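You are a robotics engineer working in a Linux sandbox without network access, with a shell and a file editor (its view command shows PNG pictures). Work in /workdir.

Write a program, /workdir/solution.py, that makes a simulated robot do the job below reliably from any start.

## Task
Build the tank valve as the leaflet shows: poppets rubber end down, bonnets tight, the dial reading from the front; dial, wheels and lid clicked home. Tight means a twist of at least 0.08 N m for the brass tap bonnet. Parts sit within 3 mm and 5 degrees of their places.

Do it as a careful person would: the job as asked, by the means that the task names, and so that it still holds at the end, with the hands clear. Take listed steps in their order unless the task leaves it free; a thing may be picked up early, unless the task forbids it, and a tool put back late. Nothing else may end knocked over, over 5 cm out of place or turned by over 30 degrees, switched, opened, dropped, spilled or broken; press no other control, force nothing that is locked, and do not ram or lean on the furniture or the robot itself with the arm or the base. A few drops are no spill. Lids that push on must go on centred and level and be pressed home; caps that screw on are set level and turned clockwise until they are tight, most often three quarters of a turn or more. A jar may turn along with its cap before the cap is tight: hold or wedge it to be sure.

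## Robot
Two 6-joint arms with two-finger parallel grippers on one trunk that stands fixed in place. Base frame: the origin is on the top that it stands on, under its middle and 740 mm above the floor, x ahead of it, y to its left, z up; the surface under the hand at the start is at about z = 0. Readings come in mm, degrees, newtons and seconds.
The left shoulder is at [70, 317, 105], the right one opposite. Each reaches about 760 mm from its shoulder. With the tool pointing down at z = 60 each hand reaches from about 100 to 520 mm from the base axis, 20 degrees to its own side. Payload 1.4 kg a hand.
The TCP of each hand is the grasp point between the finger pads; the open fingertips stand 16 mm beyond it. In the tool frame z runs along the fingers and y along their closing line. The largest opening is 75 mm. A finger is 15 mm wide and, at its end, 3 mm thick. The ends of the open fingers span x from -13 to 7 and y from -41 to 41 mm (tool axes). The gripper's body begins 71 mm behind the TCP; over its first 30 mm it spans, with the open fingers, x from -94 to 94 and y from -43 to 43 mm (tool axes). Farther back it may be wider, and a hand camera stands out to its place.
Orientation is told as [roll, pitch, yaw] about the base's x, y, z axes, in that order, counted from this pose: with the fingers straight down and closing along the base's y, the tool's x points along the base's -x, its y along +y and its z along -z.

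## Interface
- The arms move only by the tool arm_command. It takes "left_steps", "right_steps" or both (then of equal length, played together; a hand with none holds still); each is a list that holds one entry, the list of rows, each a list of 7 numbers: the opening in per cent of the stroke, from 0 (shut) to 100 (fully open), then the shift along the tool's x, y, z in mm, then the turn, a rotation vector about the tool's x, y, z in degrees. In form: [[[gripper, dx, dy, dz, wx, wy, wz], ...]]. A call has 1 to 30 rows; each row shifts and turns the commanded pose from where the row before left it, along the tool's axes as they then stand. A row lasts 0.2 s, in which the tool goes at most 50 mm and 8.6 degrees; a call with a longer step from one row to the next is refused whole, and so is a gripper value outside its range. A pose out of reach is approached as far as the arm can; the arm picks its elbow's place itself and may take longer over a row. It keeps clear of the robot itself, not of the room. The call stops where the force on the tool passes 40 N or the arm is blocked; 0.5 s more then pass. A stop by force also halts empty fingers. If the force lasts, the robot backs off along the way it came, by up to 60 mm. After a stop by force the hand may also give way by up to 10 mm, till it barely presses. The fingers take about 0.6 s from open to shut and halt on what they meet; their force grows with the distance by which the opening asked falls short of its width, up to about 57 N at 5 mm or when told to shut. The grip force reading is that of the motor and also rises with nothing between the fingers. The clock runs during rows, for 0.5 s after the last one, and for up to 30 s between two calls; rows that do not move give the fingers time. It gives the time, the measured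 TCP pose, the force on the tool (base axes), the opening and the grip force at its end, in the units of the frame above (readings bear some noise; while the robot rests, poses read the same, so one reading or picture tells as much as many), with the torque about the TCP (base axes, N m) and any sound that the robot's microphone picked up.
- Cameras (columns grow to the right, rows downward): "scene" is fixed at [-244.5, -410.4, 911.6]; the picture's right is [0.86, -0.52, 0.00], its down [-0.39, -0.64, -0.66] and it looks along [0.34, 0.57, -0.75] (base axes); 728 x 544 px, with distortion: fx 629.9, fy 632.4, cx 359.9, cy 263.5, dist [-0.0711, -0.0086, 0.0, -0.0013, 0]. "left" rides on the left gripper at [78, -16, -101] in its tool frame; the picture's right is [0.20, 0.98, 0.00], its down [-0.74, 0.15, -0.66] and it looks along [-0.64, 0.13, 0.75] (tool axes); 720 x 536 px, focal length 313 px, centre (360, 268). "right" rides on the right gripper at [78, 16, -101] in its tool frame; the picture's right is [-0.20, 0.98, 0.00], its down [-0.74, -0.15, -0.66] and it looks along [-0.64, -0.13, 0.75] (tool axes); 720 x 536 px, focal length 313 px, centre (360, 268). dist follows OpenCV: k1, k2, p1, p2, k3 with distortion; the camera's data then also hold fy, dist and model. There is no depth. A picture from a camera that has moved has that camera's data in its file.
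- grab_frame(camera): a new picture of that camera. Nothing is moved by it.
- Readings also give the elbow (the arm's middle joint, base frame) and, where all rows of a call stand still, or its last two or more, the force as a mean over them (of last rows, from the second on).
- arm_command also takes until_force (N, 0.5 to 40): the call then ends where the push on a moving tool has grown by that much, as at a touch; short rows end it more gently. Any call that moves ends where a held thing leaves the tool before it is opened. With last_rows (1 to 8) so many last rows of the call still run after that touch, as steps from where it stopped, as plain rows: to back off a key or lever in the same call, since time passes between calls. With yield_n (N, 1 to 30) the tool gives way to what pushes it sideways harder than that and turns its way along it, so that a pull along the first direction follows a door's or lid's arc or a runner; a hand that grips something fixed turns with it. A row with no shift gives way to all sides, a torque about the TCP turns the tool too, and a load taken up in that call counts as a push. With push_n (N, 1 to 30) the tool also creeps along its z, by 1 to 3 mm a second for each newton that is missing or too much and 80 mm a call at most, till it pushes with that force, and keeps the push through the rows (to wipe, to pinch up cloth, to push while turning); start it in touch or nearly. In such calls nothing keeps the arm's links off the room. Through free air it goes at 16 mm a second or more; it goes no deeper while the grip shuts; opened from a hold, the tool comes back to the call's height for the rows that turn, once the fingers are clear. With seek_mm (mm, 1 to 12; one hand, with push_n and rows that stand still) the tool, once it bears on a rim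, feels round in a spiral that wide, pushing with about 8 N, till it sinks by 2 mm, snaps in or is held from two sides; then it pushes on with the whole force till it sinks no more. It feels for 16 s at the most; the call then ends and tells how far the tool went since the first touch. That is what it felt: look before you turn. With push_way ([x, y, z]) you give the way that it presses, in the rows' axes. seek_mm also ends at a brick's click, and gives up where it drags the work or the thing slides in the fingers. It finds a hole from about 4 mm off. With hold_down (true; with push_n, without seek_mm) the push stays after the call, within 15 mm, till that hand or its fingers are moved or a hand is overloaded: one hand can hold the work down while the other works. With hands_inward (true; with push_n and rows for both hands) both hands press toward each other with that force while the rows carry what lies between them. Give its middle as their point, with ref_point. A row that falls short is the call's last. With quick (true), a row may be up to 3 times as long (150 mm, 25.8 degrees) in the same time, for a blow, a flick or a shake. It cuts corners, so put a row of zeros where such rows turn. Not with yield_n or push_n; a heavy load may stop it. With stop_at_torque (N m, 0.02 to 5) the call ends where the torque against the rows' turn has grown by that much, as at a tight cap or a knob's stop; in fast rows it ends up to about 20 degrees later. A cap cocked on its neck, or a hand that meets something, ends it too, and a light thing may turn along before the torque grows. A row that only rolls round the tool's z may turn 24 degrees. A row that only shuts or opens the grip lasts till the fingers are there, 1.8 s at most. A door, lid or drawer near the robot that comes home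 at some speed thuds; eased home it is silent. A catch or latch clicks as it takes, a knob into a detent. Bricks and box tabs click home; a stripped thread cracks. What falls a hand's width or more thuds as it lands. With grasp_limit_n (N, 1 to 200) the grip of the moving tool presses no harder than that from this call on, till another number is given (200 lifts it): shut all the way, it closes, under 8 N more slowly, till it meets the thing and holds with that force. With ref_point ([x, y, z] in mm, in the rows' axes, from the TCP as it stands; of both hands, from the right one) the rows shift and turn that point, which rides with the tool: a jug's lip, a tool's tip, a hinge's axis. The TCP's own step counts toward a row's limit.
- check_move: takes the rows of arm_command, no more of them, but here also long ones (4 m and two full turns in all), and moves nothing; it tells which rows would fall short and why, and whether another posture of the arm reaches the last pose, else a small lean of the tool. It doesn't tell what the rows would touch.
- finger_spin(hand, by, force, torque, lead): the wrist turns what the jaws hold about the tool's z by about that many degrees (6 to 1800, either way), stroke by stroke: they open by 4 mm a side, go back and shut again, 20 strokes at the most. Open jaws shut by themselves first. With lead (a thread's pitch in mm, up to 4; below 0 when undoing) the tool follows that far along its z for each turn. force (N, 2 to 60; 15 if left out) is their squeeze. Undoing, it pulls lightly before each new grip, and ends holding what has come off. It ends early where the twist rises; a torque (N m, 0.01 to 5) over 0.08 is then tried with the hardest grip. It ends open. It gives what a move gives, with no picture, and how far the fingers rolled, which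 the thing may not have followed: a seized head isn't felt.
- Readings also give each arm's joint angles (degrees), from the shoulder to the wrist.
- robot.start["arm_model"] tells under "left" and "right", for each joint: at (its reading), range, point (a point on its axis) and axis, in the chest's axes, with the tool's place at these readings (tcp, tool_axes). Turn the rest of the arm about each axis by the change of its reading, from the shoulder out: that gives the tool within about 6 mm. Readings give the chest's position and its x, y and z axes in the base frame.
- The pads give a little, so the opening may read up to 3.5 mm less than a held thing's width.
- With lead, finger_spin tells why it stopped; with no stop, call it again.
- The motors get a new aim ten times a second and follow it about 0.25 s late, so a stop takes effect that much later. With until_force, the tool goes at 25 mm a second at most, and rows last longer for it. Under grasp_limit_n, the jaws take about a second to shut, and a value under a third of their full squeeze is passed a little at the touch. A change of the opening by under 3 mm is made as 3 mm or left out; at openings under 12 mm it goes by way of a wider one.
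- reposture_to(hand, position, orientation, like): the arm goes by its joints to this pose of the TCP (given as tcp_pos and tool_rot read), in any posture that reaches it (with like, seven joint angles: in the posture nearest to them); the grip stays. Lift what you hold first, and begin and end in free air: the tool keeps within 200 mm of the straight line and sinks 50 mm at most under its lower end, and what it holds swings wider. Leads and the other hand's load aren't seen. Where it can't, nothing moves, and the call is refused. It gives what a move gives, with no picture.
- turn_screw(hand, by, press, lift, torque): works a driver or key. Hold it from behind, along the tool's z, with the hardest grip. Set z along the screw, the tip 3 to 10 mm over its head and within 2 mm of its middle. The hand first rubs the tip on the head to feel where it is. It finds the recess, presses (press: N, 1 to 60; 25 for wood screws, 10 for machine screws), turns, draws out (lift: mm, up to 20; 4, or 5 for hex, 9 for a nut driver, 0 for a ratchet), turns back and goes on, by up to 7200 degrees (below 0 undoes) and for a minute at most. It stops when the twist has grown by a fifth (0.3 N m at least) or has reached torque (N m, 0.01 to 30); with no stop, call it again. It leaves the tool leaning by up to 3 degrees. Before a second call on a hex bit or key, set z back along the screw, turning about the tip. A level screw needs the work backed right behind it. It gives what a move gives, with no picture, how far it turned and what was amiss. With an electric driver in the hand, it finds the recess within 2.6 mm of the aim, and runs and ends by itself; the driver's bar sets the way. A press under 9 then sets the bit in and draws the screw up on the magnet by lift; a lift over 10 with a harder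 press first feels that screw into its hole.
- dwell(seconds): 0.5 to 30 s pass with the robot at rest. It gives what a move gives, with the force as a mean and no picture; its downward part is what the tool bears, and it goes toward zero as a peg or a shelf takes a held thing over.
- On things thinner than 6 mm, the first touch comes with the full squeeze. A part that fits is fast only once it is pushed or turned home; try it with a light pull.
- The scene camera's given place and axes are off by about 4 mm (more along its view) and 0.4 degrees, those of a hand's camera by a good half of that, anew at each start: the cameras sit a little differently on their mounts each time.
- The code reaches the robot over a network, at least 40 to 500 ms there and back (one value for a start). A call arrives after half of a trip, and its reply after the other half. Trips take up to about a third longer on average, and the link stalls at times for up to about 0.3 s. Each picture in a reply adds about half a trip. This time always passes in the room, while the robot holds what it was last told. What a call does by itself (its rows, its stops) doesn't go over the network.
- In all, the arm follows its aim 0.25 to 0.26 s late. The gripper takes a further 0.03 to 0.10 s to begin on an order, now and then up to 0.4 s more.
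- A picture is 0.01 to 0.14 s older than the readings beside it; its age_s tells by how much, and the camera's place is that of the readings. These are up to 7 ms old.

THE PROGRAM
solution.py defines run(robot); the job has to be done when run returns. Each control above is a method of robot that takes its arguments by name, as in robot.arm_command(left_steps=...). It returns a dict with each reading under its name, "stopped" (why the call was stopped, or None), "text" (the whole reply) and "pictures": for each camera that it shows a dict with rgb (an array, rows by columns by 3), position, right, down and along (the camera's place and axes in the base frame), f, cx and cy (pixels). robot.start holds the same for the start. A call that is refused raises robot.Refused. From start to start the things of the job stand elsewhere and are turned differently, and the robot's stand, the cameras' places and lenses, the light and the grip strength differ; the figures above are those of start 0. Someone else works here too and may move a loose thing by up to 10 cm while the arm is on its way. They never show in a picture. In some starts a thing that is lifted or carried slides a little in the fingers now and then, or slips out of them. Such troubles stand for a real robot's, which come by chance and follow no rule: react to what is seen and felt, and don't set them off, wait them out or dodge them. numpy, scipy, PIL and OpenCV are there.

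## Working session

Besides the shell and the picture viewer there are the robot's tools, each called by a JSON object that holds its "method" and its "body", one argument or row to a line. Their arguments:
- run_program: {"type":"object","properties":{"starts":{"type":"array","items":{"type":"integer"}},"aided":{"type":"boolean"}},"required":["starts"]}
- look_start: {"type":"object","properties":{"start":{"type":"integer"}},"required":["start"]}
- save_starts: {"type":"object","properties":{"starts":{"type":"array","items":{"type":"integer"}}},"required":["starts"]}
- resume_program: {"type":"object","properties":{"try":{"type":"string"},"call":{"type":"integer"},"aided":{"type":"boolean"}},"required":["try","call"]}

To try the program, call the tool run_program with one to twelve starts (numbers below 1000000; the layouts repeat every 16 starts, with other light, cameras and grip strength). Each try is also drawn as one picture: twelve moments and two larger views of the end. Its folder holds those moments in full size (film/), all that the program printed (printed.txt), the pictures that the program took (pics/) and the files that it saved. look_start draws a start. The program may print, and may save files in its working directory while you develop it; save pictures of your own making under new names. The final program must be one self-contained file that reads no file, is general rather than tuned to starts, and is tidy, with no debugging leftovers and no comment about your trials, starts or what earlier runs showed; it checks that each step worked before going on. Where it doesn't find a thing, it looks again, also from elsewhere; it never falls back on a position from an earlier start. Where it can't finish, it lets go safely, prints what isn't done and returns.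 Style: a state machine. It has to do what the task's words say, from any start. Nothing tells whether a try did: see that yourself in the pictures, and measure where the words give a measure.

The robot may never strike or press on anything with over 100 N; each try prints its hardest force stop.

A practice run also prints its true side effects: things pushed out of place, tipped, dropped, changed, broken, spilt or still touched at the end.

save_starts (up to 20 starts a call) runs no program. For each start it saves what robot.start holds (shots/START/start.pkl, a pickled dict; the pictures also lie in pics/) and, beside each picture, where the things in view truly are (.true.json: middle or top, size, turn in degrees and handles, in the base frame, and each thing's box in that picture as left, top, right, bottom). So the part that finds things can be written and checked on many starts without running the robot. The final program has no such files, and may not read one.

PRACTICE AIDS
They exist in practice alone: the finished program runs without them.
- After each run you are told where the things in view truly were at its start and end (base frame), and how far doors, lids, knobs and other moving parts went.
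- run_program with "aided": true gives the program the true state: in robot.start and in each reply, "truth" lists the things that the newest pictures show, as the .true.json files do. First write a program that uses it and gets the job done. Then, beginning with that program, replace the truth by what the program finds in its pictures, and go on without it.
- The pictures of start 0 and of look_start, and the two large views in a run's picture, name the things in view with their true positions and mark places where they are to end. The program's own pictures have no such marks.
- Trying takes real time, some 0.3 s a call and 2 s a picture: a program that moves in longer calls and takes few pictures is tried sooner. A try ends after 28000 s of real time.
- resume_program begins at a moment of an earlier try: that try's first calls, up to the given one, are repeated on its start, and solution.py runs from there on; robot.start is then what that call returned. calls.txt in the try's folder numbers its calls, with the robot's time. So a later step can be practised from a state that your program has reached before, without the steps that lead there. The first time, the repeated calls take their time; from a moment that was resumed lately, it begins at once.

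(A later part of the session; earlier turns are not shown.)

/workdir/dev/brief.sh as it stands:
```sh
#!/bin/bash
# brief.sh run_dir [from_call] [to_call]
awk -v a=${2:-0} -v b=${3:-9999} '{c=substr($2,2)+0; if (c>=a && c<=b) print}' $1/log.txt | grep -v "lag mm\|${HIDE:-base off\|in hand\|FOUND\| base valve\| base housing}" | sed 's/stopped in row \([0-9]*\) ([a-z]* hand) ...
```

```bash
cd /workdir; cat src/h_find.py; cat dev/ck1.py
```

```text
# --------------------------------------------------------------------------------------
# Finding things in pictures.
# --------------------------------------------------------------------------------------

GOOD_FIT, POOR_FIT = 0.68, 0.4


def peaks(scores, count, apart_by):
    """The rows and columns of the highest values that lie some cells apart."""
    scores, found = scores.astype(np.float32), []
    for _ in range(count):
        row, column = np.unravel_index(scores.argmax(), scores.shape)
        found.append((row, column))
        cv2.circle(scores, (int(column), int(row)), apart_by, float(scores.min()), -1)
    return found


def find_valve(view, leeway=(12, 12, 8, 1, 1, 6)):
    """The best fit of the valve: first its red tank, then all its edges."""
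    cell = 8
    grid = np.stack(np.meshgrid(np.arange(-200, 900, cell), np.arange(-900, 900, cell), [35.0]), -1)[:, :, 0]
    pixels = view.project(grid)
    red, green, blue = np.moveaxis(np.log(view.sample(pixels) + 5), -1, 0)
    redness = np.clip((red - green - 1.5 * np.abs(green - blue - 0.1)) / 0.5, 0, 1) * view.inside(pixels)
    offsets = np.arange(-16, 17) * cell
    radius = np.hypot(*np.meshgrid(offsets, offsets))
    kernel = 1.0 * ((radius > 60) & (radius < 100)) - 0.7 * ((radius > 108) & (radius < 128))
    fits = []
    for spot in peaks(cv2.filter2D(redness.astype(np.float32), -1, kernel), 2, 15):
        poses = [flat(*grid[spot][:2], 0, yaw) for yaw in range(0, 360, 10)]
        for _, start in search_shape(view, VALVE.shape, poses, level_shifts(27, 3), keep=6, spread=1):
            fits.append(fit_shape(VALVE.shape, start, [view], leeway, (3, 2, 1.5), 2.0))
    return max(fits, key=lambda fit: fit.quality, default=Fit(np.eye(4), 0.0, 0, np.zeros((6, 6))))


def find_leaflet(view, valve):
    """The best fit of the leaflet, which stands behind the valve and faces it."""
    shifts = np.array([(x, y, 0) for x in range(-110, 111, 6) for y in range(-300, 301, 6)], float)
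    poses = [valve @ flat(290, 0, 0, yaw) for yaw in np.arange(-40, 41, 2.5)]
    found = search_shape(view, LEAFLET.shape, poses, shifts @ valve[:3, :3].T, keep=4)
    fits = [fit_shape(LEAFLET.shape, start, [view], (10, 10, 4, 0.7, 0.7, 3), (5, 3, 2))
            for _, start in found]
    return max(fits, key=lambda fit: fit.quality, default=Fit(np.eye(4), 0.0, 0, np.zeros((6, 6))))


def see_valve(view, expected):
    """Fit the valve near where it is expected; if need be, search widely around there."""
    leeway = (20, 20, 20, 6, 6, 6)
    fit = fit_shape(VALVE.shape, expected, [view], leeway, (6, 4, 3, 2, 1.5))
    if fit.quality < 0.65:
        middle = carry(expected, (0, 0, 55))
        ray = middle - view.camera[:3, 3]
        poses = [pose(middle, turn(unit(ray) * roll)) @ pose(-middle) @ expected for roll in range(-9, 10, 3)]
        across = np.linalg.svd(ray[None])[2][[1, 2, 0]]
        shifts = level_shifts(0.2, 0.009, (-0.08, -0.04, 0, 0.04, 0.08)) @ across * norm(ray)
        for _, start in search_shape(view, VALVE.shape, poses, shifts, keep=3, spread=3):
            other = fit_shape(VALVE.shape, start, [view], leeway, (8, 6, 4, 3, 2, 1.5))
            fit = max(fit, other, key=lambda each: each.quality)
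    return fit


def faced(kind, view, seen):
    """A seen pose; a dial's is turned so that its x points to the top of its scale, if that shows."""
    if kind is not DIAL or seen[2, 2] < 0.8:
        return seen
    angles = np.arange(-180, 180, 2.0)
    points = carry(inverse(view.camera) @ seen, ring(11.5, 14.9, corners=len(angles), phase=-180))
    shown = view.shows(points)
    if shown.mean() < 0.6:
        return seen
    colours = view.sample(view.pixels(points)[:, None])[:, 0]
    tint = np.log(colours[:, 0] + 10) - np.log(colours[:, 1] + 10)
    turns = np.arange(-180, 180, 0.5)
    at = wrap(angles[shown] - turns[:, None])
    scales = np.interp(at, (-92, -86, 51, 57, 86, 92), (0, -0.6, -0.6, 1, 1, 0))
    matches = unit(scales - scales.mean(axis=1, keepdims=True)) @ unit(tint[shown] - tint[shown].mean())
    return seen @ flat(0, 0, 0, turns[matches.argmax()]) if matches.max() > 0.8 else seen


def at_rest(kind, seen):
    """The pose near a seen one in which a thing stands or lies level, or None if it leans."""
    rest, seen = max(itertools.product(kind.rests, seen @ kind.turns),
                     key=lambda pair: round(pair[0][2, :3] @ pair[1][2, :3], 6))
    if angle_between(rest[2, :3], seen[2, :3]) > 11:
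        return None
    level = flat(0, 0, 0, yaw_of(seen @ inverse(rest))) @ rest
    shift = carry(seen, kind.shape.middle) - carry(level, kind.shape.middle)
    return shifted(level, shift * (1, 1, abs(shift[2]) > 5))


def nearest_turn(kind, seen, expected):
    """Of the poses that look like the seen one, that which is turned most like the expected one."""
    turns = np.vstack([kind.turns, kind.turns @ kind.end_over_end]) if kind is POPPET else kind.turns
    seen = max(seen @ turns, key=lambda each: np.sum(each[:3, :3] * expected[:3, :3]))
    return seen if kind.period else seen @ flat(0, 0, 0, yaw_of(inverse(seen) @ expected))


class Eyes:
    """Fits things to pictures, minding what else is known to stand in the way."""

    def __init__(self, bench):
        self.bench = bench

    def screen(self, view, thing):
        def cone(each):
            return math.degrees(math.asin(min(1, (each.kind.shape.radius + 10) / norm(each.middle - eye))))

        eye, to_camera = view.camera[:3, 3], inverse(view.camera)
        view.screens = [(other.kind.shape, to_camera @ other.pose, 0.8) for other in self.bench.things
                        if other is not thing
                        and angle_between(other.middle - eye, thing.middle - eye) < cone(other) + cone(thing)]

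    def fit(self, thing, views, start, slack, expected=None):
        for view in views:
            self.screen(view, thing)
        shape = thing.kind.shape
        return fit_shape(shape, start, views, slack, (5, 3, 2, 1.5), 2.0 if shape.radius < 40 else 3.0, expected)

    def fit_resting(self, thing, views, start, leaning=False):
        """Fit a thing that rests on something level, or that leans anyhow."""
        middle = inverse(start) @ pose(carry(start, thing.kind.shape.middle))
        spin = 0.1 if thing.kind.period == 0 and abs(start[2, 2]) > 0.99 else 6
        spreads = (3, 3, 3, 6, 6, 6) if leaning else (3, 3, 1, 0.4, 0.4, spin)
        return self.fit(thing, views, start, slack_about(middle, spreads))

    def fit_seated(self, thing, view):
        """Fit a part where it was put in, unless it is seen clearly better higher up or lower down."""
        kind, leeway = thing.kind, (0.7, 0.7, 3, 2, 2, 4)
        turns = [thing.pose @ flat(0, 0, 0, yaw) for yaw in (range(0, kind.period, 6) if 0 < kind.period < 90 else [0])]
        self.screen(view, thing)
        best = (-1.0, None)
        for heights, odds in ((range(-2, 3), 1.0), (range(-6, 25), 0.9)):
            for _, start in search_shape(view, kind.shape, turns, np.outer(heights, UP), keep=2):
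                fit = self.fit(thing, [view], start, leeway)
                best = max(best, (odds * fit.quality, fit), key=lambda each: each[0])
        return best[1] or Fit(thing.pose, 0.0, 0, np.zeros((6, 6)))

    def fit_load(self, arm, view, aside):
        """Fit the held thing. It may have slid up or down and tilted about the pinch, and may be a
        little aside of where it was taken. One camera tells next to nothing of its distance."""
        load, tool = arm.load, arm.tool
        thing, expected, pinch = load.thing, tool @ load.taken, tool @ load.pinch
        sight, plumb = (pinch @ pose(rotation=rot_y(heading((way @ tool[:3, :3])[::-2])))
                        for way in (pinch[:3, 3] - view.camera[:3, 3], -UP))
        slack = (slack_about(inverse(expected) @ sight, (aside, 0.5, 0.25, 0.7, 1, 0.7))
                 + slack_about(inverse(expected) @ plumb, (0, 0, 1.5, 0, 3, 0.5)))
        fit = self.fit(thing, [view], thing.pose, slack, expected)
        if fit.quality < GOOD_FIT:
            slides = np.array([x * sight[:3, 0] + z * plumb[:3, 2] for x in range(-2, 3) for z in range(-8, 9)])
            poses = [pinch @ pose(rotation=rot_y(tilt)) @ inverse(pinch) @ expected for tilt in range(-16, 17, 4)]
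            for _, start in search_shape(view, thing.kind.shape, poses, slides):
                other = self.fit(thing, [view], start, slack, expected)
                fit = other if other.quality > fit.quality + 0.05 else fit
        return fit


"""old against new seated fit on the first picture of every CHECK state"""
from g6 import *
def lateral(self, thing, view):
    kind, leeway = thing.kind, (0.7, 0.7, 3, 2, 2, 4)
    turns = [thing.pose @ flat(0, 0, 0, yaw) for yaw in (range(0, kind.period, 6) if 0 < kind.period < 90 else [0])]
    self.screen(view, thing); best=(-1,None)
    for _, start in search_shape(view, kind.shape, turns, level_shifts(9,1.5,(0,2,4,6)), keep=2):
        fit = self.fit(thing, [view], start, (2,2,3,3,3,4))
        best = max(best, (fit.quality, fit), key=lambda each: each[0])
    return best[1]
def one(f):
    d=f.split('/states')[0]; c=int(f.split('/')[-1][:3]); job=load_job(f); P=picfiles(d)
    if c+1 not in P: return
    arm=job.arm; v=View(loadpic(P[c+1])); v.camera,v.joints=arm.camera,arm.joints; v.hand=[(gripper_shape(round(arm.width)), inverse(arm.mount), 1.5)]
    fit,off=job.judge(v); t=time.time(); f2=lateral(job.eyes,job.placed,v); t=time.time()-t
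    step=job.step; base=job.bench.base(step)
    o2=to_step(inverse(step.seat(base.pose, step.home, f2.pose)) @ f2.pose) if f2 else np.zeros(6)
    return d.split('/')[-1],c,step.kind.name,job.fast,fit.quality,off,f2.quality if f2 else 0,o2,t
if __name__=='__main__':
    F=sorted(sum([glob.glob('/workdir/runs/%s_start*/states/*_CHECK.pkl'%r) for r in sys.argv[1:]],[]))
    with Pool(2) as p: R=[r for r in p.map(one,F) if r]
    pickle.dump(R,open('/workdir/dev/ck1.pkl','wb')); print(len(R),'time',np.mean([r[-1] for r in R]))
    for r in R:
        if r[6]>r[4]+0.04 or r[4]<0.6: print(*r[:4],'old %.2f'%r[4],r[5].round(1),'new %.2f'%r[6],r[7].round(1))
```

```bash
cd /workdir; cat src/f_arm.py; cat src/d_parts.py | sed -n 150,267p
```

```text
# --------------------------------------------------------------------------------------
# One arm: its calls to the robot, and the errors of its readings.
# --------------------------------------------------------------------------------------

class Setback(Exception):
    """A step did not go as planned."""


@dataclass
class Load:
    thing: Thing
    grip: Grip
    pose: np.ndarray    # in the tool's frame
    taken: np.ndarray   # the same when it was taken
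    width: float        # what the opening read then

    @property
    def pinch(self):
        return pose((0, 0, FINGERTIP - self.grip.bite))

    @property
    def slide(self):
        """How far it has shifted and turned at the pinch since it was taken."""
        step = to_step(inverse(self.pinch) @ self.pose @ inverse(self.taken) @ self.pinch)
        return norm(step[:3]), norm(step[3:])


class Arm:
    """Poses are true ones unless they are called readings. joints are what the motors tell."""

    def __init__(self, robot, name):
        self.robot, self.name = robot, name
        self.side = 1 if name == "right" else -1
        self.clicked = False    # whether something was heard to click home, and not to pop out again
        self.note(robot.start)
        self.opening = STROKE
        self.offsets, self.mount, self.stand = np.zeros(6), camera_mount(self.side), np.eye(4)
        self.sightings = []     # of the valve: joints, the camera in the valve's frame, weights
        self.tcp_seen = None    # in the camera's frame
        self.load = None

    def note(self, reply):
        rotation = Rotation.from_euler("xyz", reply[self.name + "_tool_rot"], degrees=True)
        self.reading = pose(reply[self.name + "_tcp_pos"], rotation.as_matrix() @ DOWNWARD)
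        self.joints = np.delete(np.array(reply[self.name + "_joint angles"], float), 2)
        finer = solve_joints(self.side, self.reading)[0]
        if np.abs(finer - self.joints).max() < 1:
            self.joints = finer
        self.width = float(reply[self.name + "_grip_width"])
        self.force = np.array(reply[self.name + "_contact_force"], float)
        for sound in re.findall(r"\b(snap|click|pop)s?\b", reply.get("text", "").partition("heard")[2]):
            self.clicked = sound != "pop"

    def frames(self, joints):
        joints = joints + self.offsets
        return [self.stand @ frame for frame in links(self.side, joints + sag(joints))]

    def joints_for(self, tools):
        joints = solve_joints(self.side, inverse(self.stand) @ np.asarray(tools))
        return joints - sag(joints) - self.offsets

    @property
    def tool(self):
        return self.frames(self.joints)[-1][0]

    @property
    def camera(self):
        return self.tool @ self.mount

    @property
    def slipped(self):
        return self.width < self.load.width - max(2.0, 0.2 * self.load.width)

    def look(self):
        view = View(self.robot.grab_frame(camera=self.name)["pictures"][self.name])
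        view.camera, view.joints = self.camera, self.joints
        if self.load:
            self.load.thing.pose = self.tool @ self.load.pose
        view.hand = [(gripper_shape(round(self.width)), inverse(self.mount), 1.5)]
        return view

    # Calibration ----------------------------------------------------------------------

    def find_fingers(self):
        """See where the camera sits on the hand, from the outline of the open fingers."""
        view, nominal = self.look(), camera_mount(self.side)
        view.camera, view.hand = nominal, []
        shape = finger_edges(self.side, self.width)
        depths = [pose(nominal[:3, 2] * depth) for depth in range(-9, 10, 2)]
        (_, start), = search_shape(view, shape, depths, level_shifts(6, 0.6) @ nominal[:3, :3].T, 1)
        fit = fit_shape(shape, start, [view], [5, 5, 5, .1, .1, .1], (4, 3, 2, 1.5))
        if fit.quality > 0.55:
            self.tcp_seen = carry(inverse(nominal), fit.pose[:3, 3])
        return self.tcp_seen is not None

    def assume(self, errors, tilt):
        """Take on errors of the joints' zeros, the camera's mount and the foot. The foot's shift
        is told by the error that it leaves at the home pose, where the readings are about true."""
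        self.offsets, self.mount = errors[:6], camera_mount(self.side) @ from_step(errors[6:12])
        self.stand = pose(rotation=turn(np.r_[tilt + errors[15:17], 0]))
        home = links(self.side, HOME)[-1][0, :3, 3] + errors[12:15]
        self.stand = shifted(self.stand, home - self.frames(HOME)[-1][0, :3, 3])

    def misses(self, valve):
        """What the arm's errors leave unexplained of all that its camera saw, in spreads."""
        found = [] if self.tcp_seen is None else (inverse(self.mount)[:3, 3] - self.tcp_seen) / 0.25
        if not self.sightings:
            return found
        joints, seen, weights = map(np.array, zip(*self.sightings))
        off = seen @ np.linalg.inv(self.frames(joints)[-1] @ self.mount) @ valve
        steps = np.c_[off[:, :3, 3], Rotation.from_matrix(off[:, :3, :3]).as_rotvec(degrees=True)]
        return np.r_[found, np.einsum("nij,nj->ni", weights, steps).ravel()]

    # Moves ----------------------------------------------------------------------------

    def send(self, readings, **options):
        """Command the poses, one a row. Returns why the robot stopped early, if it did."""
        rows = [[100 * self.opening / STROKE] + to_step(inverse(before) @ after).round(3).tolist()
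                for before, after in zip([self.reading] + readings, readings)]
        for part in np.array_split(rows, math.ceil(len(rows) / 30)):
            reply = self.robot.arm_command(**{self.name + "_steps": [part.tolist()]}, **options)
            self.note(reply)
            if reply["stopped"]:
                break
        if self.load and self.slipped:
            raise Setback(f"the {self.load.thing.kind.name} has slipped out of the fingers")
        return reply["stopped"]

    def follow(self, waypoints):
        """Go through rows of joint angles, evenly in between, and ease in and out."""
        path = joint_path([self.joints, *waypoints], 1.0)
        tools = links(self.side, path)[-1]
        turns = np.einsum("nij,nij->n", tools[1:, :3, :3], tools[:-1, :3, :3])
        effort = np.max([np.linalg.norm(np.diff(tools[:, :3, 3], axis=0), axis=1) / 40,
                         np.degrees(np.arccos(np.clip((turns - 1) / 2, -1, 1))) / 7.5,
                         np.abs(np.diff(path[:, :3], axis=0)).max(axis=1) / 5], axis=0)
        effort = np.r_[0, np.cumsum(effort + 1e-6)] * (1.6 if self.load else 1.0)
        paces = np.r_[0.25, 0.5, 0.75, np.ones(max(0, math.ceil(effort[-1] - 3.6))), 0.8, 0.6, 0.4, 0.2, 0.1]
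        marks = np.cumsum(paces) / paces.sum() * effort[-1]
        rows = np.stack([np.interp(marks, effort, column) for column in path.T], axis=1)
        return self.send(list(links(self.side, rows)[-1]))

    def reaches(self, tool):
        return joint_room(self.joints_for(tool))[0] > 0

    def glide(self, tool, pace=15.0, **options):
        """Go straight to a pose, by so many mm a row."""
        if not self.reaches(tool):
            raise Setback(f"the {self.name} arm cannot reach that pose")
        step = to_step(inverse(self.reading) @ links(self.side, self.joints_for(tool))[-1][0])
        count = max(1, math.ceil(max(norm(step[:3]) / pace, norm(step[3:]) / 5)))
        return self.send([self.reading @ from_step(step * k / count) for k in range(1, count + 1)],
                         **options)

    def settle(self, tool, point, within, tries=5):
        """Correct the hand's pose until a point of it is where it would be with the tool at that pose."""
        for _ in range(tries):
            if norm((carry(tool, point) - carry(self.tool, point)) * (1, 1, 0.3)) < within:
                break
            self.glide(tool)

    def short_of(self, tool):
        """How far the fingertips are from where they would be with the tool at a pose."""
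        return norm(carry(tool, UP * FINGERTIP) - carry(self.tool, UP * FINGERTIP))

    def lower(self):
        """Go straight down until the hand bears on something, as far as the arm reaches."""
        while self.reaches(raised(self.tool, -20)) and self.tool[2, 3] > 0:
            height = self.tool[2, 3]
            if self.glide(raised(self.tool, -20), 4, until_force=8) or self.tool[2, 3] > height - 5:
                break

    def rise(self, height, pace=8.0):
        """Go up, as far as the arm reaches."""
        while height > 3 and not self.reaches(withdrawn(self.tool, height)):
            height -= 3
        if height > 3:
            self.glide(withdrawn(self.tool, height), pace)

    def set_fingers(self, opening, **options):
        self.opening = float(np.clip(opening, 0, STROKE))
        return self.send([self.reading] * 3, **options)

    def pause(self):
        """Wait until the arm has stopped swaying."""
        for _ in range(8):
            before = self.reading
            self.note(self.robot.dwell(seconds=0.5))
            if norm((self.reading - before)[:3, 3]) < 0.7:
                break

    def relax(self):
        """Give way to the force on the hand, so that it does not spring when it lets go."""
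        for _ in range(3):
            if norm(self.force) > 6:
                self.glide(shifted(self.tool, self.force / 3), 3)

    def press(self, force):
        """Press straight down, harder and harder up to a force, until there is a click."""
        for push in force * np.array([0.45, 0.75, 1.0]):
            if not self.clicked:
                self.glide(raised(self.tool, -6 - 0.8 * push), 2.5, until_force=push)
                self.relax()

    def seek(self, width):
        """Feel round under the held part for the hole that it has missed."""
        self.send([self.reading] * 3, push_n=9, seek_mm=width, push_way=(-self.tool[2, :3]).round(3).tolist())
        self.relax()

    def swing(self, axis, angle, pitch=0.0, torque=None, pace=7.5):
        """Turn the hand about the z of a frame, by so many degrees a row, along a thread with a pitch.
        Returns whether the twist rose to the torque."""
        angles = np.linspace(0, angle, math.ceil(abs(angle) / pace + 0.01) + 1)[1:]
        hand = inverse(axis) @ self.tool
        joints = self.joints_for([axis @ flat(0, 0, pitch * yaw / 360, yaw) @ hand for yaw in angles])
        if joint_room(joints).min() <= 0:
            raise Setback(f"the {self.name} arm cannot turn that far")
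        stopped = self.send(list(links(self.side, joints)[-1]), **({"stop_at_torque": torque} if torque else {}))
        if stopped and "torque" not in stopped:
            raise Setback(f"the {self.name} hand was stopped as it turned ({stopped})")
        return bool(stopped)


class Calibration:
    """The errors of both arms and the valve's place, as all sights of the valve show them."""

    ARM_SPREAD = [1.5, 1.5, 1.5, 4, 3, 4, 2, 2, 4, .3, .3, .3, 1.5, 1.5, 1.5, .25, .25]
    SPREAD = np.array([12, 12, 1.5, 1, 1.2] + 2 * ARM_SPREAD)      # valve, tilt, arms

    def __init__(self, arms, valve):
        self.arms, self.valve, self.first_pose = arms, valve, valve.pose
        self.errors = np.zeros(len(self.SPREAD))

    def misses(self, errors):
        self.valve.pose = self.first_pose @ flat(errors[0], errors[1], 0, errors[2])
        for arm, own in zip(self.arms, errors[5:].reshape(2, -1)):
            arm.assume(own, errors[3:5])
        return np.concatenate([errors / self.SPREAD] + [arm.misses(self.valve.pose) for arm in self.arms])

    def add(self, arm, view, fit):
        spread = np.linalg.inv(fit.information + 1e-4 * np.eye(6)) + np.diag([.2] * 3 + [.01] * 3)
        arm.sightings.append((view.joints, inverse(fit.pose) @ view.camera,
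                              np.linalg.cholesky(np.linalg.inv(spread)).T))
        self.errors = least_squares(self.misses, self.errors, loss="soft_l1", f_scale=2.0,
                                    x_scale=self.SPREAD, ftol=1e-3).x
        self.misses(self.errors)


def joint_path(waypoints, spacing):
    """Rows of joint angles along straight legs, at most a spacing apart."""
    legs = [np.linspace(a, b, math.ceil(np.abs(b - a).max() / spacing) + 1)[1:]
            for a, b in zip(waypoints, waypoints[1:])]
    return np.vstack([waypoints[0], *legs, waypoints[-1]])


    [closed(fluted(radius, z, 1.15, 15)) for radius, z in ((17, 5.8), (17, 14.3), (15.6, 15.85))]
    + [closed(circle(5.05, 0.2))])
RED_WHEEL, GREEN_WHEEL = (
    Kind(colour + " wheel", colour, WHEEL_SHAPE, 30, pinches((0, 0, 11), 33, bites=(4, 1), lean=150)
         + pinches((0, 0, 6), 33, (0, 180), (5, 3), 180, 6) + end_to_end(16), (ON_SIDE, UPSIDE_DOWN))
    for colour in ("red", "green"))


def housing_shape(outer=68.3, inner=65.3, top=75.3, floor=2.7, hole=50.6, slot=15.65, sill=37.3):
    solids = []
    for frame in (flat(0, 0), flat(0, 0, 0, 180)):
        solids += [solid.moved(frame) for solid in (
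            box(inner, outer, -outer, outer, 0, top, ""), box(-slot, slot, inner, outer, 0, sill, ""),
            box(-outer, -slot, inner, outer, 0, top, ""), box(slot, outer, inner, outer, 0, top, ""),
            box(hole, inner, -inner, inner, 0, floor, ""), box(-inner, inner, hole, inner, 0, floor, ""))]
    lines = [closed(square(*loop)) for loop in ((outer, 0), (inner, floor), (hole, floor), (hole, 0))]
    for half, bottom in ((outer, 0), (inner, floor)):
        rim = [(-half, top), (-slot, top), (-slot, sill), (slot, sill), (slot, top), (half, top)]
        for side in (-half, half):
            lines += [np.array([(x, side, z) for x, z in leg]) for leg in zip(rim, rim[1:])]
            lines += [np.array([(side, -half, top), (side, half, top)])]
            lines += [np.array([(x, side, bottom), (x, side, top)]) for x in (-half, half)]
    return Shape(solids, lines)


HOUSING = Kind("housing", "yellow", housing_shape(), 180, [
    grip for side in (-WALL_MIDDLE, WALL_MIDDLE) for grip in
    pinches((side, 0, 60), 3, (90, 270), (8,))
    + [grip for x in (-38, 38) for grip in pinches((x, side, 60), 3, (0, 180), (8,), cost=4)]
    + [grip for y in (-30, -15, 15, 30) for grip in pinches((side, y, 66), 3, (90, 270), (6,), 67.5, ROUGH)]
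    + [grip for y in (-30, -22, -15, 15, 22, 30)
       for grip in pinches((side, y, 70), 3, (90, 270), (4,), 72.5, ROUGH + 10, step=2.5, least=65)]])


def stub_shape(faces=(-16.25, -13, -9.5, -6.2), half=19.9, web=15, top=37.7, end=15.25):
    """A plate with a groove round it, and a tube that points along x."""
    axis = pose((0, 0, 20), rot_y(90))
    solids = [box(*faces[:2], -half, half, 0, top, ""), box(*faces[1:3], -web, web, 4, top, ""),
              box(*faces[2:], -half, half, 0, top, ""), bar(12.8, faces[3], end, drawn="high sides").moved(axis),
              box(faces[3], 5.8, -3, 3, 0, 7.6)]
    side = [(faces[0], half), (faces[1], half), (faces[1], web), (faces[2], web), (faces[2], half), (faces[3], half)]
    rim = closed(np.array([(x, y, top) for x, y in side] + [(x, -y, top) for x, y in side[::-1]]))
    lines = [rim[i:i + 2] for i in range(len(rim) - 1)]
    lines += [np.array([(x, y, 0), (x, y, top)]) for x in faces for y in (-half, half)]
    lines += [np.array([(x, -half, 0), (x, half, 0)]) for x in faces[::3]]
    return Shape(solids, lines + [carry(axis, closed(circle(9.7, x))) for x in (faces[0], end)])


STUB = Kind("hose stub", "black", stub_shape(), 360,
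            pinches((-11.2, 0, 33), 40, (0, 180), (4, 2), 120) + pinches((-11.2, 0, 19), 40, (0, 180), (5, 2), 180, 6)
            + pinches((-0.5, 0, 30), 31.5, (90, 270), (5,), cost=3) + pinches((4, 0, 20), 26, (0, 180), (5,), 180, 5)
            + pinches((-0.5, 0, 22), 31.5, (90, 270), (4,), 180, 6)
            + pinches((-11.2, 0, 19), 38, (0, 180), (0, -8), 180, 8, roll=90)
            + [grip for roll in (-32, 32) for grip in pinches((8, 0, 20), 26, (0, 180), cost=ROUGH, roll=roll, step=5)]
            + [grip for roll in (-40, -35, 35, 40)
               for grip in pinches((10.5, 0, 20), 26, (0, 180), (3,), 55, ROUGH + 10, roll, step=2.5, least=42)],
            (ON_SIDE @ rot_z(180), ON_SIDE @ rot_z(71.7), ON_SIDE @ rot_z(-71.7), rot_y(167.3), ON_SIDE))

LID = Kind("lid", "yellow", Shape(
    [box(-68.2, 68.2, -68.2, 68.2, 6, 10.4, "high", "clear"), box(-64, 64, -64, 64, 0, 6, "", "clear"),
     bar(18.1, 9, 26.9, drawn="")]
    + [box(63.3, 68, -68, 68, 9, 10.3, "", "steel").moved(flat(0, 0, 0, yaw)) for yaw in range(0, 360, 90)],
    [closed(line) for line in (square(63.05, 10.4), fluted(19, 9.3, 0.75, 15), fluted(19, 24.85, 0.75, 15),
                               fluted(17, 27, 0.75, 15))]),
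    90, pinches((0, 0, 20), 37, range(0, 360, 30), (5, 2)))

LOOSE_THINGS = {HOUSING: 1, LID: 1, BLOCK: 1, DIAL: 1, RED_WHEEL: 1, GREEN_WHEEL: 1,
                BONNET: 2, STUB: 2, ROTOR: 1, POPPET: 2}


@dataclass(eq=False)
class Step:
    """One part's way into its place. Heights are those of the part's origin over the bench."""
    title: str
    kind: Kind
    place: tuple        # in the valve's frame
    clear: float        # from this height it goes straight down
    mouth: float        # here it meets what it goes into
    release: float      # down to here the fingers lead it
    home: float
    base: Kind = VALVE  # what it is lined up with
    yaw: float = 0.0
    press: float = 0.0  # the force that clicks it home
    slack: float = 2.0  # it may be let go so much too high

    @property
    def lift(self):
        return self.clear - self.release

    def goals(self, base):
        """The poses in which the part may be let go, given the pose of the base."""
        turns = self.kind.turns[:1] if self.kind is DIAL else self.kind.turns
        return self.seat(base, self.release) @ turns[turns[:, 2, 2] > 0]

    def seat(self, base, height, like=None):
        """A pose straight over the place, given the pose of the base; as far as may be, turned like another."""
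        seat = base @ flat(*self.place, height - TANK_TOP * (self.base is HOUSING), self.yaw)
        if like is None or self.kind is DIAL:
            return seat
        yaw = yaw_of(inverse(seat) @ like)
        return seat @ flat(0, 0, 0, yaw - wrap(yaw, self.kind.period) if self.kind.period >= 90 else yaw)


HOUSING_TOP = TANK_TOP + HOUSING_HEIGHT
SIDES = (("left", LEFT_TAP, 1), ("right", RIGHT_TAP, -1))
LEAFLET_STEPS = (
    [Step(name + " poppet", POPPET, tap, 100, TAP_TOP, 62, 62) for name, tap, _ in SIDES]
    + [Step(name + " bonnet", BONNET, tap, 110, 90, TAP_TOP, 72) for name, tap, _ in SIDES]
    + [Step("rotor", ROTOR, WELL, 103, WELL_TOP, 65, 61.7),
       Step("dial", DIAL, WELL, 108, 82, 75.5, 74.3, press=30, slack=1),
       Step("red wheel", RED_WHEEL, LEFT_TAP, 122, 104, 95, 93, press=30, slack=1),
       Step("green wheel", GREEN_WHEEL, RIGHT_TAP, 122, 104, 95, 93, press=30, slack=1),
       Step("housing", HOUSING, (0, 0), 122, 48, TANK_TOP, TANK_TOP)]
    + [Step(name + " hose stub", STUB, (0, sign * (WALL_MIDDLE + 11.25)), 132, HOUSING_TOP, 89, 78,
            HOUSING, 90 * sign, slack=7) for name, _, sign in SIDES]
    + [Step("lid", LID, (0, 0), 134, HOUSING_TOP, 111, 109.3, HOUSING, press=30, slack=1)])
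```

```bash
cd /workdir; W=220 dev/brief.sh runs/032_start199 525 600 | head -120; cat dev/trace.py
```

```text
c525 arm l 3 {'grasp_limit_n': 57.0} t1198 tcp [570.1, 191.7, 30.0] F [-1.8, -0.2, -0.2] w 36.6
c526 arm l 5 t1200 tcp [570.9, 193.0, 74.8] F [-3.2, 0.6, -2.5] w 36.6
c527 load lid q0.80 758 at [573.4 191.1 58.6] tilt 0.1 yaw -162.5
c527 CARRY
c528 arm l 24 t1207 tcp [311.1, -97.7, 165.3] F [0.2, -0.4, -0.5] w 36.6
c529 dwe l 0 {'seconds': 0.5} t1208 tcp [311.0, -97.7, 165.2] F [0.4, -0.7, -0.7] w 36.6
c529 INSERT
c530 load lid q0.82 761 at [313.6 -96.3 147.4] tilt 0.3 yaw 179.8
c530 over seat [ 2.2 -2.8 133.7 -0.1 0.1 0. ]
c531 arm l 1 t1210 tcp [313.4, -99.9, 165.1] F [-1.1, 2.8, -2.4] w 36.6
c532 arm l 3 u10 t1211 tcp [313.7, -100.8, 149.1] F [0.5, 0.1, 0.3] w 36.6
c533 load lid q0.83 760 at [316.5 -99.3 131.3] tilt 0.3 yaw 179.9
c533 over seat [ 2.7 -0.5 119. -0.2 -0.2 0. ]
c534 arm l 1 t1213 tcp [317.3, -101.6, 149.9] F [-1.6, 2.3, -1.6] w 36.6
c535 arm l 1 t1214 tcp [315.8, -101.5, 147.9] F [1.2, -1.0, 0.6] w 36.6
c536 arm l 1 t1215 tcp [315.8, -101.2, 147.7] F [0.7, -1.7, 0.0] w 36.6
c537 arm l 4 u7 t1217 tcp [317.1, -100.6, 146.3] F [0.6, 0.7, -0.2] w 36.6 STOP4
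c538 load lid q0.81 761 at [319.9 -99.2 128.6] tilt 0.7 yaw 179.6
c538 over seat [ -3.1 0.3 114.7 -0. 1.1 -0.3]
c539 arm l 3 {'push_n': 9, 'seek_mm': 5} t1235 tcp [318.4, -98.9, 143.4] F [-3.1, 0.9, 7.6] w 36.6 the left tool went since the first touch: [-0.9, 0.6, -1.3]
c540 arm l 1 t1236 tcp [318.6, -98.8, 143.7] F [-3.2, 1.0, 3.3] w 36.6
c541 load lid q0.81 763 at [321.8 -97.6 126.1] tilt 2.2 yaw 179.1
c541 over seat [ -7.1 -1.4 111. 1.9 2.8 -1.5]
c542 arm l 7 {'until_force': np.float64(13.5)} t1238 tcp [317.8, -99.9, 144.1] F [-1.4, 1.5, 0.0] w 36.6 STOP6
c543 arm l 10 {'until_force': np.float64(22.5)} t1241 tcp [317.3, -100.2, 143.4] F [-1.8, 2.3, 1.2] w 36.6 STOP9
c544 arm l 13 {'until_force': np.float64(30.0)} t1245 tcp [316.7, -100.5, 141.2] F [-1.9, 1.4, 12.3] w 36.6 STOP13
c545 arm l 2 t1246 tcp [316.8, -100.8, 142.1] F [-4.1, 4.8, 6.1] w 36.6
c546 arm l 1 t1247 tcp [316.6, -100.4, 143.0] F [-0.6, 0.0, 5.9] w 36.5
c546 RELEASE
c547 arm l 3 t1249 tcp [316.8, -101.5, 144.1] F [0.0, -0.9, 1.7] w 46.6
c548 arm l 3 t1250 tcp [314.1, -97.9, 162.5] F [-0.5, 0.9, -0.9] w 46.6
c548 CHECK
c549 check lid q0.49 741 at [316.3 -98.7 124.1] tilt 0.7 yaw 178.6
c549 off [-0.3 -0.3 2.2 -0.6 0.3 -1.5] likeness fast False
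c549 PRESS
c550 arm l 18 t1256 tcp [284.9, 298.2, 431.7] F [0.5, 0.1, 2.2] w 46.6
c551 dwe l 0 {'seconds': 0.5} t1257 tcp [284.9, 298.4, 431.6] F [-0.4, 0.2, 0.3] w 46.6
c552 arm r 14 t1261 tcp [313.9, -94.2, 180.9] F [0.4, 0.5, 1.5] w 0.0
c553 dwe r 0 {'seconds': 0.5} t1262 tcp [313.9, -94.3, 180.7] F [-0.3, -0.2, -0.4] w 0.0
c555 arm r 2 t1264 tcp [313.2, -95.1, 160.5] F [0.6, 0.1, 1.4] w 0.0
c556 arm r 1 t1265 tcp [314.9, -94.3, 160.4] F [-1.7, -1.8, -0.1] w 0.0
c557 arm r 5 u7 t1266 tcp [315.3, -93.9, 157.6] F [-1.2, -1.2, 0.6] w 0.0 STOP4
c558 arm r 8 {'until_force': np.float64(14.85)} t1268 tcp [315.2, -95.0, 157.4] F [-1.9, -0.1, 0.7] w 0.0 STOP4
c559 arm r 11 {'until_force': np.float64(24.75)} t1270 tcp [314.5, -94.2, 157.0] F [-1.2, -0.9, 7.6] w 0.0 STOP7
c560 arm r 1 t1272 tcp [315.6, -94.8, 157.4] F [-2.3, -0.8, 1.0] w 0.0
c561 arm r 13 {'until_force': np.float64(33.0)} t1274 tcp [314.5, -94.3, 156.2] F [-0.4, 0.6, 14.0] w 0.0 STOP9
c562 arm r 2 t1276 tcp [315.0, -94.3, 157.0] F [-2.2, 0.1, 4.7] w 0.0
c563 arm r 4 t1277 tcp [315.0, -93.9, 180.1] F [-1.1, -1.0, -0.8] w 0.0
c563 CHECK
c564 check lid q0.54 675 at [317.7 -99.7 125.2] tilt 2.7 yaw 179.5
c564 off [-2.2 0.6 3.3 -1.1 2.5 -0.5] likeness fast False
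c564 PRESS
c566 arm r 2 t1280 tcp [315.1, -94.1, 159.7] F [1.1, 0.1, 0.5] w 0.0
c567 arm r 1 t1281 tcp [314.8, -95.0, 159.9] F [-0.7, -1.1, -0.2] w 0.0
c568 arm r 5 u7 t1282 tcp [315.0, -95.7, 157.6] F [0.3, -0.7, 1.1] w 0.0 STOP4
c569 arm r 8 {'until_force': np.float64(14.85)} t1284 tcp [314.2, -95.5, 157.7] F [-1.6, -1.4, 0.2] w 0.0 STOP5
c570 arm r 11 {'until_force': np.float64(24.75)} t1286 tcp [314.4, -96.6, 156.9] F [-0.5, -1.3, 7.5] w 0.0 STOP7
c571 arm r 1 t1287 tcp [314.4, -96.6, 158.1] F [0.0, -1.1, -1.0] w 0.0
c572 arm r 13 {'until_force': np.float64(33.0)} t1290 tcp [313.9, -97.5, 156.4] F [0.3, 0.2, 17.9] w 0.0 STOP10
c573 arm r 2 t1291 tcp [313.9, -97.4, 157.7] F [-1.5, -0.7, 4.0] w 0.0
c574 arm r 4 t1293 tcp [313.6, -98.0, 179.8] F [0.2, 0.3, 0.5] w 0.0
c574 CHECK
c575 check lid q0.68 687 at [317.7 -99.6 124.9] tilt 3.6 yaw 179.6
c575 off [-2.4 0.6 2.9 -0.8 3.5 -0.4] likeness fast False
c576 arm r 20 t1299 tcp [236.4, -153.0, 167.7] F [-0.1, 0.9, 0.7] w 15.0
c577 dwe r 0 {'seconds': 0.5} t1300 tcp [236.4, -153.0, 167.6] F [0.2, 1.0, 1.1] w 15.0
c578 check lid q0.86 520 at [321.7 -99.4 126.1] tilt 2.8 yaw 179.6
c578 off [-6.3 0.6 4.2 0.1 2.8 -0.4] likeness fast False
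c579 arm r 19 t1306 tcp [214.4, -163.4, 162.7] F [0.7, 0.0, -0.9] w 15.0
c580 arm r 18 t1310 tcp [227.2, -118.0, 189.7] F [0.1, 0.5, 0.2] w 15.0
c581 dwe r 0 {'seconds': 0.5} t1311 tcp [227.2, -118.0, 189.7] F [0.1, 0.1, 0.7] w 15.0
c582 check lid q0.62 466 at [ 317.5 -100.6 123.2] tilt 1.0 yaw 179.6
c582 off [-1.5 1.6 1.3 -0.7 0.5 -0.4] likeness fast False
c582 PRESS
c583 arm r 22 t1318 tcp [313.5, -93.8, 178.9] F [-1.4, -0.7, -1.1] w 0.0
c584 dwe r 0 {'seconds': 0.5} t1319 tcp [313.5, -93.8, 179.0] F [-0.6, -1.0, -0.5] w 0.0
c586 arm r 2 t1321 tcp [315.7, -95.7, 159.8] F [0.5, 0.4, 0.5] w 0.0
c587 arm r 5 u7 t1322 tcp [315.0, -95.1, 157.9] F [-1.3, -0.6, -1.1] w 0.0 STOP4
c588 arm r 8 {'until_force': np.float64(14.85)} t1324 tcp [314.9, -95.6, 157.6] F [-1.0, 0.8, 1.4] w 0.0 STOP5
c589 arm r 11 {'until_force': np.float64(24.75)} t1326 tcp [315.1, -96.0, 156.8] F [-0.6, -0.1, 6.9] w 0.0 STOP7
c590 arm r 1 t1327 tcp [315.2, -95.6, 157.0] F [0.5, 0.2, 4.1] w 0.0
c591 arm r 13 {'until_force': np.float64(33.0)} t1330 tcp [313.9, -95.4, 156.4] F [1.9, -0.4, 17.8] w 0.0 STOP10
c592 arm r 2 t1331 tcp [314.5, -95.6, 157.7] F [-1.5, -0.8, 2.7] w 0.0
c593 arm r 4 t1333 tcp [314.0, -96.4, 180.8] F [-0.3, -0.4, -0.4] w 0.0
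c593 CHECK
c594 check lid q0.54 692 at [317.3 -99.6 121.9] tilt 1.3 yaw 178.8
c594 off [-1.1 1. -0. 1.1 -0.8 -1.2] likeness fast False
c594 PRESS
c596 arm r 2 t1335 tcp [315.8, -95.8, 160.5] F [-1.0, -0.4, -0.9] w 0.0
c597 arm r 5 u7 t1337 tcp [315.2, -96.0, 157.6] F [-1.2, 0.0, 0.9] w 0.0 STOP4
c598 arm r 8 {'until_force': np.float64(14.85)} t1339 tcp [315.2, -96.0, 157.3] F [-0.3, -0.8, 2.5] w 0.0 STOP5
c599 arm r 11 {'until_force': np.float64(24.75)} t1341 tcp [314.3, -95.6, 156.9] F [0.5, -1.3, 8.0] w 0.0 STOP8
c600 arm r 1 t1342 tcp [315.1, -96.0, 157.1] F [-0.4, -0.4, 2.7] w 0.0


# ---- dev only: tracing ----
import pickle,time,traceback
np.set_printoptions(precision=1, suppress=True, linewidth=250)
LOGF=open('log.txt','w'); T0=time.time(); CALL=[0]; FITS=[]; TRUTH={}; LAST_TRUTH=[]
_print=print; LASTH=['left']
def log(*a): _print('%4.0f c%-3d'%(time.time()-T0,CALL[0]),*a,file=LOGF,flush=True)
KINDS={'tap poppet':POPPET,'brass tap bonnet':BONNET,'gauge magnet rotor':ROTOR,'level dial':DIAL,'red hand wheel':RED_WHEEL,'green hand wheel':GREEN_WHEEL,'yellow valve housing':HOUSING,'vent hose stub':STUB,'clear housing lid':LID,'small drilled block':BLOCK,'tank valve leaflet':LEAFLET}
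def thing_of(t):
    k=KINDS[t['name']]; base=flat(*t['centre'][:2],t['foot_top_z'][0],t['yaw']+{DIAL:90,HOUSING:90,LEAFLET:90}.get(k,0))
    if t['tilt']>45: base=base@k.rests[1]
    return Thing(k,base,k is LEAFLET)
def take_truth(r):
    if r.get('truth') is not None:
        LAST_TRUTH[:]=r['truth']
        for t in r['truth']:
            same=[k for k in TRUTH if k[0]==t['name']]
            near=[k for k in same if norm(np.array(k[1])-t['centre'])<15]
            if not near and len(same)>=(2 if KINDS.get(t['name']) in(POPPET,BONNET,STUB) else 1): near=[min(same,key=lambda k:norm(np.array(k[1])-t['centre']))]
            for k in near: del TRUTH[k]
            TRUTH[t['name'],tuple(t['centre'])]=t
def spy(robot):
    take_truth(robot.start)
    for name in ('arm_command','grab_frame','finger_spin','dwell'):
        def wrapped(f=getattr(robot,name),name=name,**kw):
            CALL[0]+=1
            try: r=f(**kw)
            except Exception as e: log('   REFUSED',name,e); raise
            take_truth(r)
            extra=[l for l in r.get('text','').split('\n') if not l.startswith(('left_','right_','clock','chest','left joints','right joints'))]
            if name!='grab_frame':
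                h=LASTH[0]='left' if 'left_steps' in kw else 'right' if 'right_steps' in kw else LASTH[0]
                o={k:v for k,v in kw.items() if 'steps' not in k and k!='push_way'}
                log('     ',name[:3],h[0],len(kw.get(h+'_steps',[[]])[0]),o or '','t%.0f'%r['clock'],'tcp',r[h+'_tcp_pos'],'F',r[h+'_contact_force'],'w',r[h+'_grip_width'],*(['T',r[h+'_wrist_torque'],'yaw',r[h+'_tool_rot'][2]] if 'stop_at_torque' in kw else []),*[e[:330].replace('; the commanded pose now lies on the row\'s line, as far along as the tool got','') for e in extra])
            return r
        setattr(robot,name,wrapped)
def wrap_method(cls,name,after):
    f=getattr(cls,name)
    def g(self,*a,**k):
        r=f(self,*a,**k); after(self,r,*a,**k); return r
    setattr(cls,name,g)
LAGS=[]
_send=Arm.send
def send(self,readings,**o):
    r=_send(self,readings,**o)
    if not r: log('           lag mm',(self.reading-readings[-1])[:3,3])
    return r
Arm.send=send
def _look(self,v): v.call=CALL[0]; v.h=self.name; v.width=self.width; v.mount=self.mount; v.truth=list(LAST_TRUTH)
wrap_method(Arm,'look',_look)
def tr(thing,view):
    T=[t for t in view.truth if KINDS.get(t['name']) is thing.kind]; t=min(T,key=lambda t:norm(thing.middle-t['centre']),default=None)
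    return ['TRUE',t['centre'],t['tilt'],t['yaw']] if t else []
def report(tag,thing,view,fit,start=None):
    c=carry(fit.pose,thing.kind.shape.middle)
    T=[t for t in view.truth if KINDS.get(t['name']) is thing.kind]; t=min(T,key=lambda t:norm(c-t['centre']),default=None)
    log('  ',tag,thing.kind.name,'q%.2f'%fit.quality,fit.points,'at',c,'tilt %.1f yaw %.1f'%(angle_between(fit.pose[:3,2],UP),yaw_of(fit.pose)),*(['TRUE',t['centre'],t['tilt'],t['yaw']] if t else []))
    FITS.append(dict(call=view.call,h=view.h,tag=tag,kind=thing.kind.name,pose=fit.pose,camera=view.camera,q=fit.quality,width=view.width,mount=view.mount,screens=None))
def _conf(s,r,thing,view):
    log('   confirm',thing.kind.name,r,'at',thing.middle,'tilt %.0f yaw %.0f'%(angle_between(thing.pose[:3,2],UP),yaw_of(thing.pose)),'doubt %.1f'%thing.doubt,'scores',np.array(sorted(SC)[::-1][:4]).round(2).tolist(),*tr(thing,view)); SC.clear()
    FITS.append(dict(call=view.call,h=view.h,tag='confirm' if r else 'GONE',kind=thing.kind.name,pose=thing.pose,camera=view.camera,q=0,width=view.width,mount=view.mount,things=[(t.kind.name,t.pose,t.seated) for t in s.bench.things if t is not thing]))
SC=[]
wrap_method(Spotter,'score',lambda s,r,*a: SC.append(r))
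_cf=Spotter.confirm
Spotter.confirm=lambda s,t,v:(SC.clear(),_cf(s,t,v))[1]
wrap_method(Spotter,'confirm',_conf)
_disc=Spotter.discover
def disc(s,view):
    old=list(s.bench.things); known=[(t.kind.name,t.pose,t.seated) for t in old]; L=_disc(s,view)
    FITS.append(dict(call=view.call,h=view.h,tag='survey',kind=None,pose=None,camera=view.camera,q=0,width=view.width,mount=view.mount,truth=view.truth,things=known,upset=[k.name for k in s.upset],fallen=[k.name for k in s.fallen]))
    for t in s.bench.things:
        if t not in old:
            log('   FOUND in',view.call,t.kind.name,t.middle,'tilt %.0f yaw %.0f'%(angle_between(t.pose[:3,2],UP),yaw_of(t.pose)),'doubt %.1f'%t.doubt,*tr(t,view))
            FITS.append(dict(call=view.call,h=view.h,tag='found',kind=t.kind.name,pose=t.pose,camera=view.camera,q=0,width=view.width,mount=view.mount))
    log('   view',view.call,'leads',[(l.thing.kind.name,round(float(l.score),2),l.thing.middle.round().tolist()) for l in L],'missing',[k.name for k in s.bench.missing()])
    return L
Spotter.discover=disc
def _ov(s,v): v.call=CALL[0]; v.h='scene'; v.width=0; v.mount=np.eye(4); v.truth=[]
wrap_method(Job,'overview',_ov)
def _seat(s,r,view):
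    report('check',s.placed,view,r[0]); log('      off',r[1],'likeness',np.round(s.spotter.likeness(Thing(s.placed.kind,r[0].pose),view),2).tolist() if 0 else '','fast',s.fast)
    FITS[-1]['things']=[(t.kind.name,t.pose,t.seated) for t in s.bench.things if t is not s.placed]
wrap_method(Job,'judge',_seat)
_fv=find_valve
def find_valve(*a):
    f=_fv(*a); log('   valve q %.2f'%f.quality,to_step(f.pose)); return f
def _load(s,r,arm,view,aside): report('load',arm.load.thing,view,r); log('      in hand',to_step(inverse(arm.tool)@r.pose@arm.load.grip.tool),'slide',to_step(inverse(arm.load.pinch)@inverse(arm.tool)@r.pose@inverse(arm.load.taken)@arm.load.pinch))
wrap_method(Eyes,'fit_load',_load)
LASTFIT=[None]
wrap_method(Eyes,'fit',lambda s,r,*a:LASTFIT.__setitem__(0,r))
def _base(s,r,view): b=s.bench.base(s.steps[0]); report('base',b,view,LASTFIT[0]); log('      base off',to_step(flat(0,0,-75)@inverse(b.pose)@r@flat(0,0,75)))
wrap_method(Job,'see_base',_base)
def _fr(s,r,thing,views,*a):
    pass
wrap_method(Eyes,'fit_resting',_fr)
def _plan(s,m,step,things):
    if m: log('MOVE',step.title,m.arm.name,'cost %.1f'%m.cost,'from',m.thing.middle,'tilt %.0f/%.0f'%tuple(angle_between((p@m.grip.tool)[:3,2],-UP) for p in(m.start,m.goal)),'w',m.grip.width,'bite',m.grip.bite,'final' if m.final else 'RELAY %s tilt %.0f>%.0f'%(m.goal[:3,3],angle_between(m.start[:3,2],UP),angle_between(m.goal[:3,2],UP)))
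wrap_method(Planner,'plan',_plan); wrap_method(Planner,'rescue',_plan)
def _ss(s,seat): log('      over seat',to_step(inverse(seat)@s.arm.tool@s.arm.load.pose))
wrap_method(Job,'sight_seat',_ss)
for _n in State.__members__:
    if hasattr(Job,_n.lower()):
        def _w(self,*a,f=getattr(Job,_n.lower()),n=_n):
            log(n); snapshot(self,n)
            try: return f(self,*a)
            except ValueError: log('BUG',traceback.format_exc()); raise
        setattr(Job,_n.lower(),_w)
import copy,zlib,base64,os
def snapshot(job,n):
    if n not in ('PLAN','SCREW','INSERT','PRESS','ALIGN','CHECK','RECOVER'): return
    def enc(o,memo):
        if id(o) in memo: return ('ref',memo[id(o)])
        if o is job.robot: return ('robot',)
        if isinstance(o,Kind): return ('kind',o.name)
        if isinstance(o,Step): return ('step',o.title)
        if isinstance(o,(View,np.random.Generator)): return ('val',None)
        if isinstance(o,(list,tuple,set)): return (type(o).__name__,[enc(x,memo) for x in o])
        if type(o).__name__ in('Job','Arm','Bench','Eyes','Planner','Spotter','Calibration','Search','Move','Load','Thing','Grip','Lead'):
            memo[id(o)]=len(memo); return ('obj',type(o).__name__,memo[id(o)],{k:enc(v,memo) for k,v in vars(o).items() if k!='leads'})
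        return ('val',o)
    os.makedirs('states',exist_ok=True); pickle.dump((n,enc(job,{})),open('states/%03d_%s.pkl'%(CALL[0],n),'wb'))
def revive(data,robot):
    K={k.name:k for k in list(LOOSE_THINGS)+[VALVE,STAND,LEAFLET]}; memo={}
    def dec(e):
        t=e[0]
        if t=='ref': return memo[e[1]]
        if t=='robot': return robot
        if t=='kind': return K[e[1]]
        if t=='step': return next(s for s in LEAFLET_STEPS if s.title==e[1])
        if t=='val': return e[1]
        if t=='obj':
            o=memo[e[2]]=object.__new__(globals()[e[1]]); vars(o).update({k:dec(v) for k,v in e[3].items()}); return o
        return dict(list=list,tuple=tuple,set=set)[t](dec(x) for x in e[1])
    n,e=data; job=dec(e); job.bench.dice=np.random.default_rng(0); job.spotter.leads=[]
    return n,job
RESUME={}
def print(*a,**k):
    _print(*a,**k)
    if 'file' not in k: log('PRINT',*a)
def run(robot):
    spy(robot); job=None
    if RESUME:
        CALL[0]=RESUME['call']; n,job=revive(pickle.loads(zlib.decompress(base64.b64decode(RESUME['data']))),robot)
        job.find_valve=lambda: (delattr(job,'find_valve'),State[n])[1]
    job=job or Job(robot)
    try: job.run()
    except Exception: log(traceback.format_exc()); print('CRASH',traceback.format_exc()[-600:])
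    finally: pickle.dump(dict(fits=FITS,lags=LAGS,things=[(t.kind.name,t.pose,t.seated) for t in job.bench.things]),open('fits.pkl','wb'))
```

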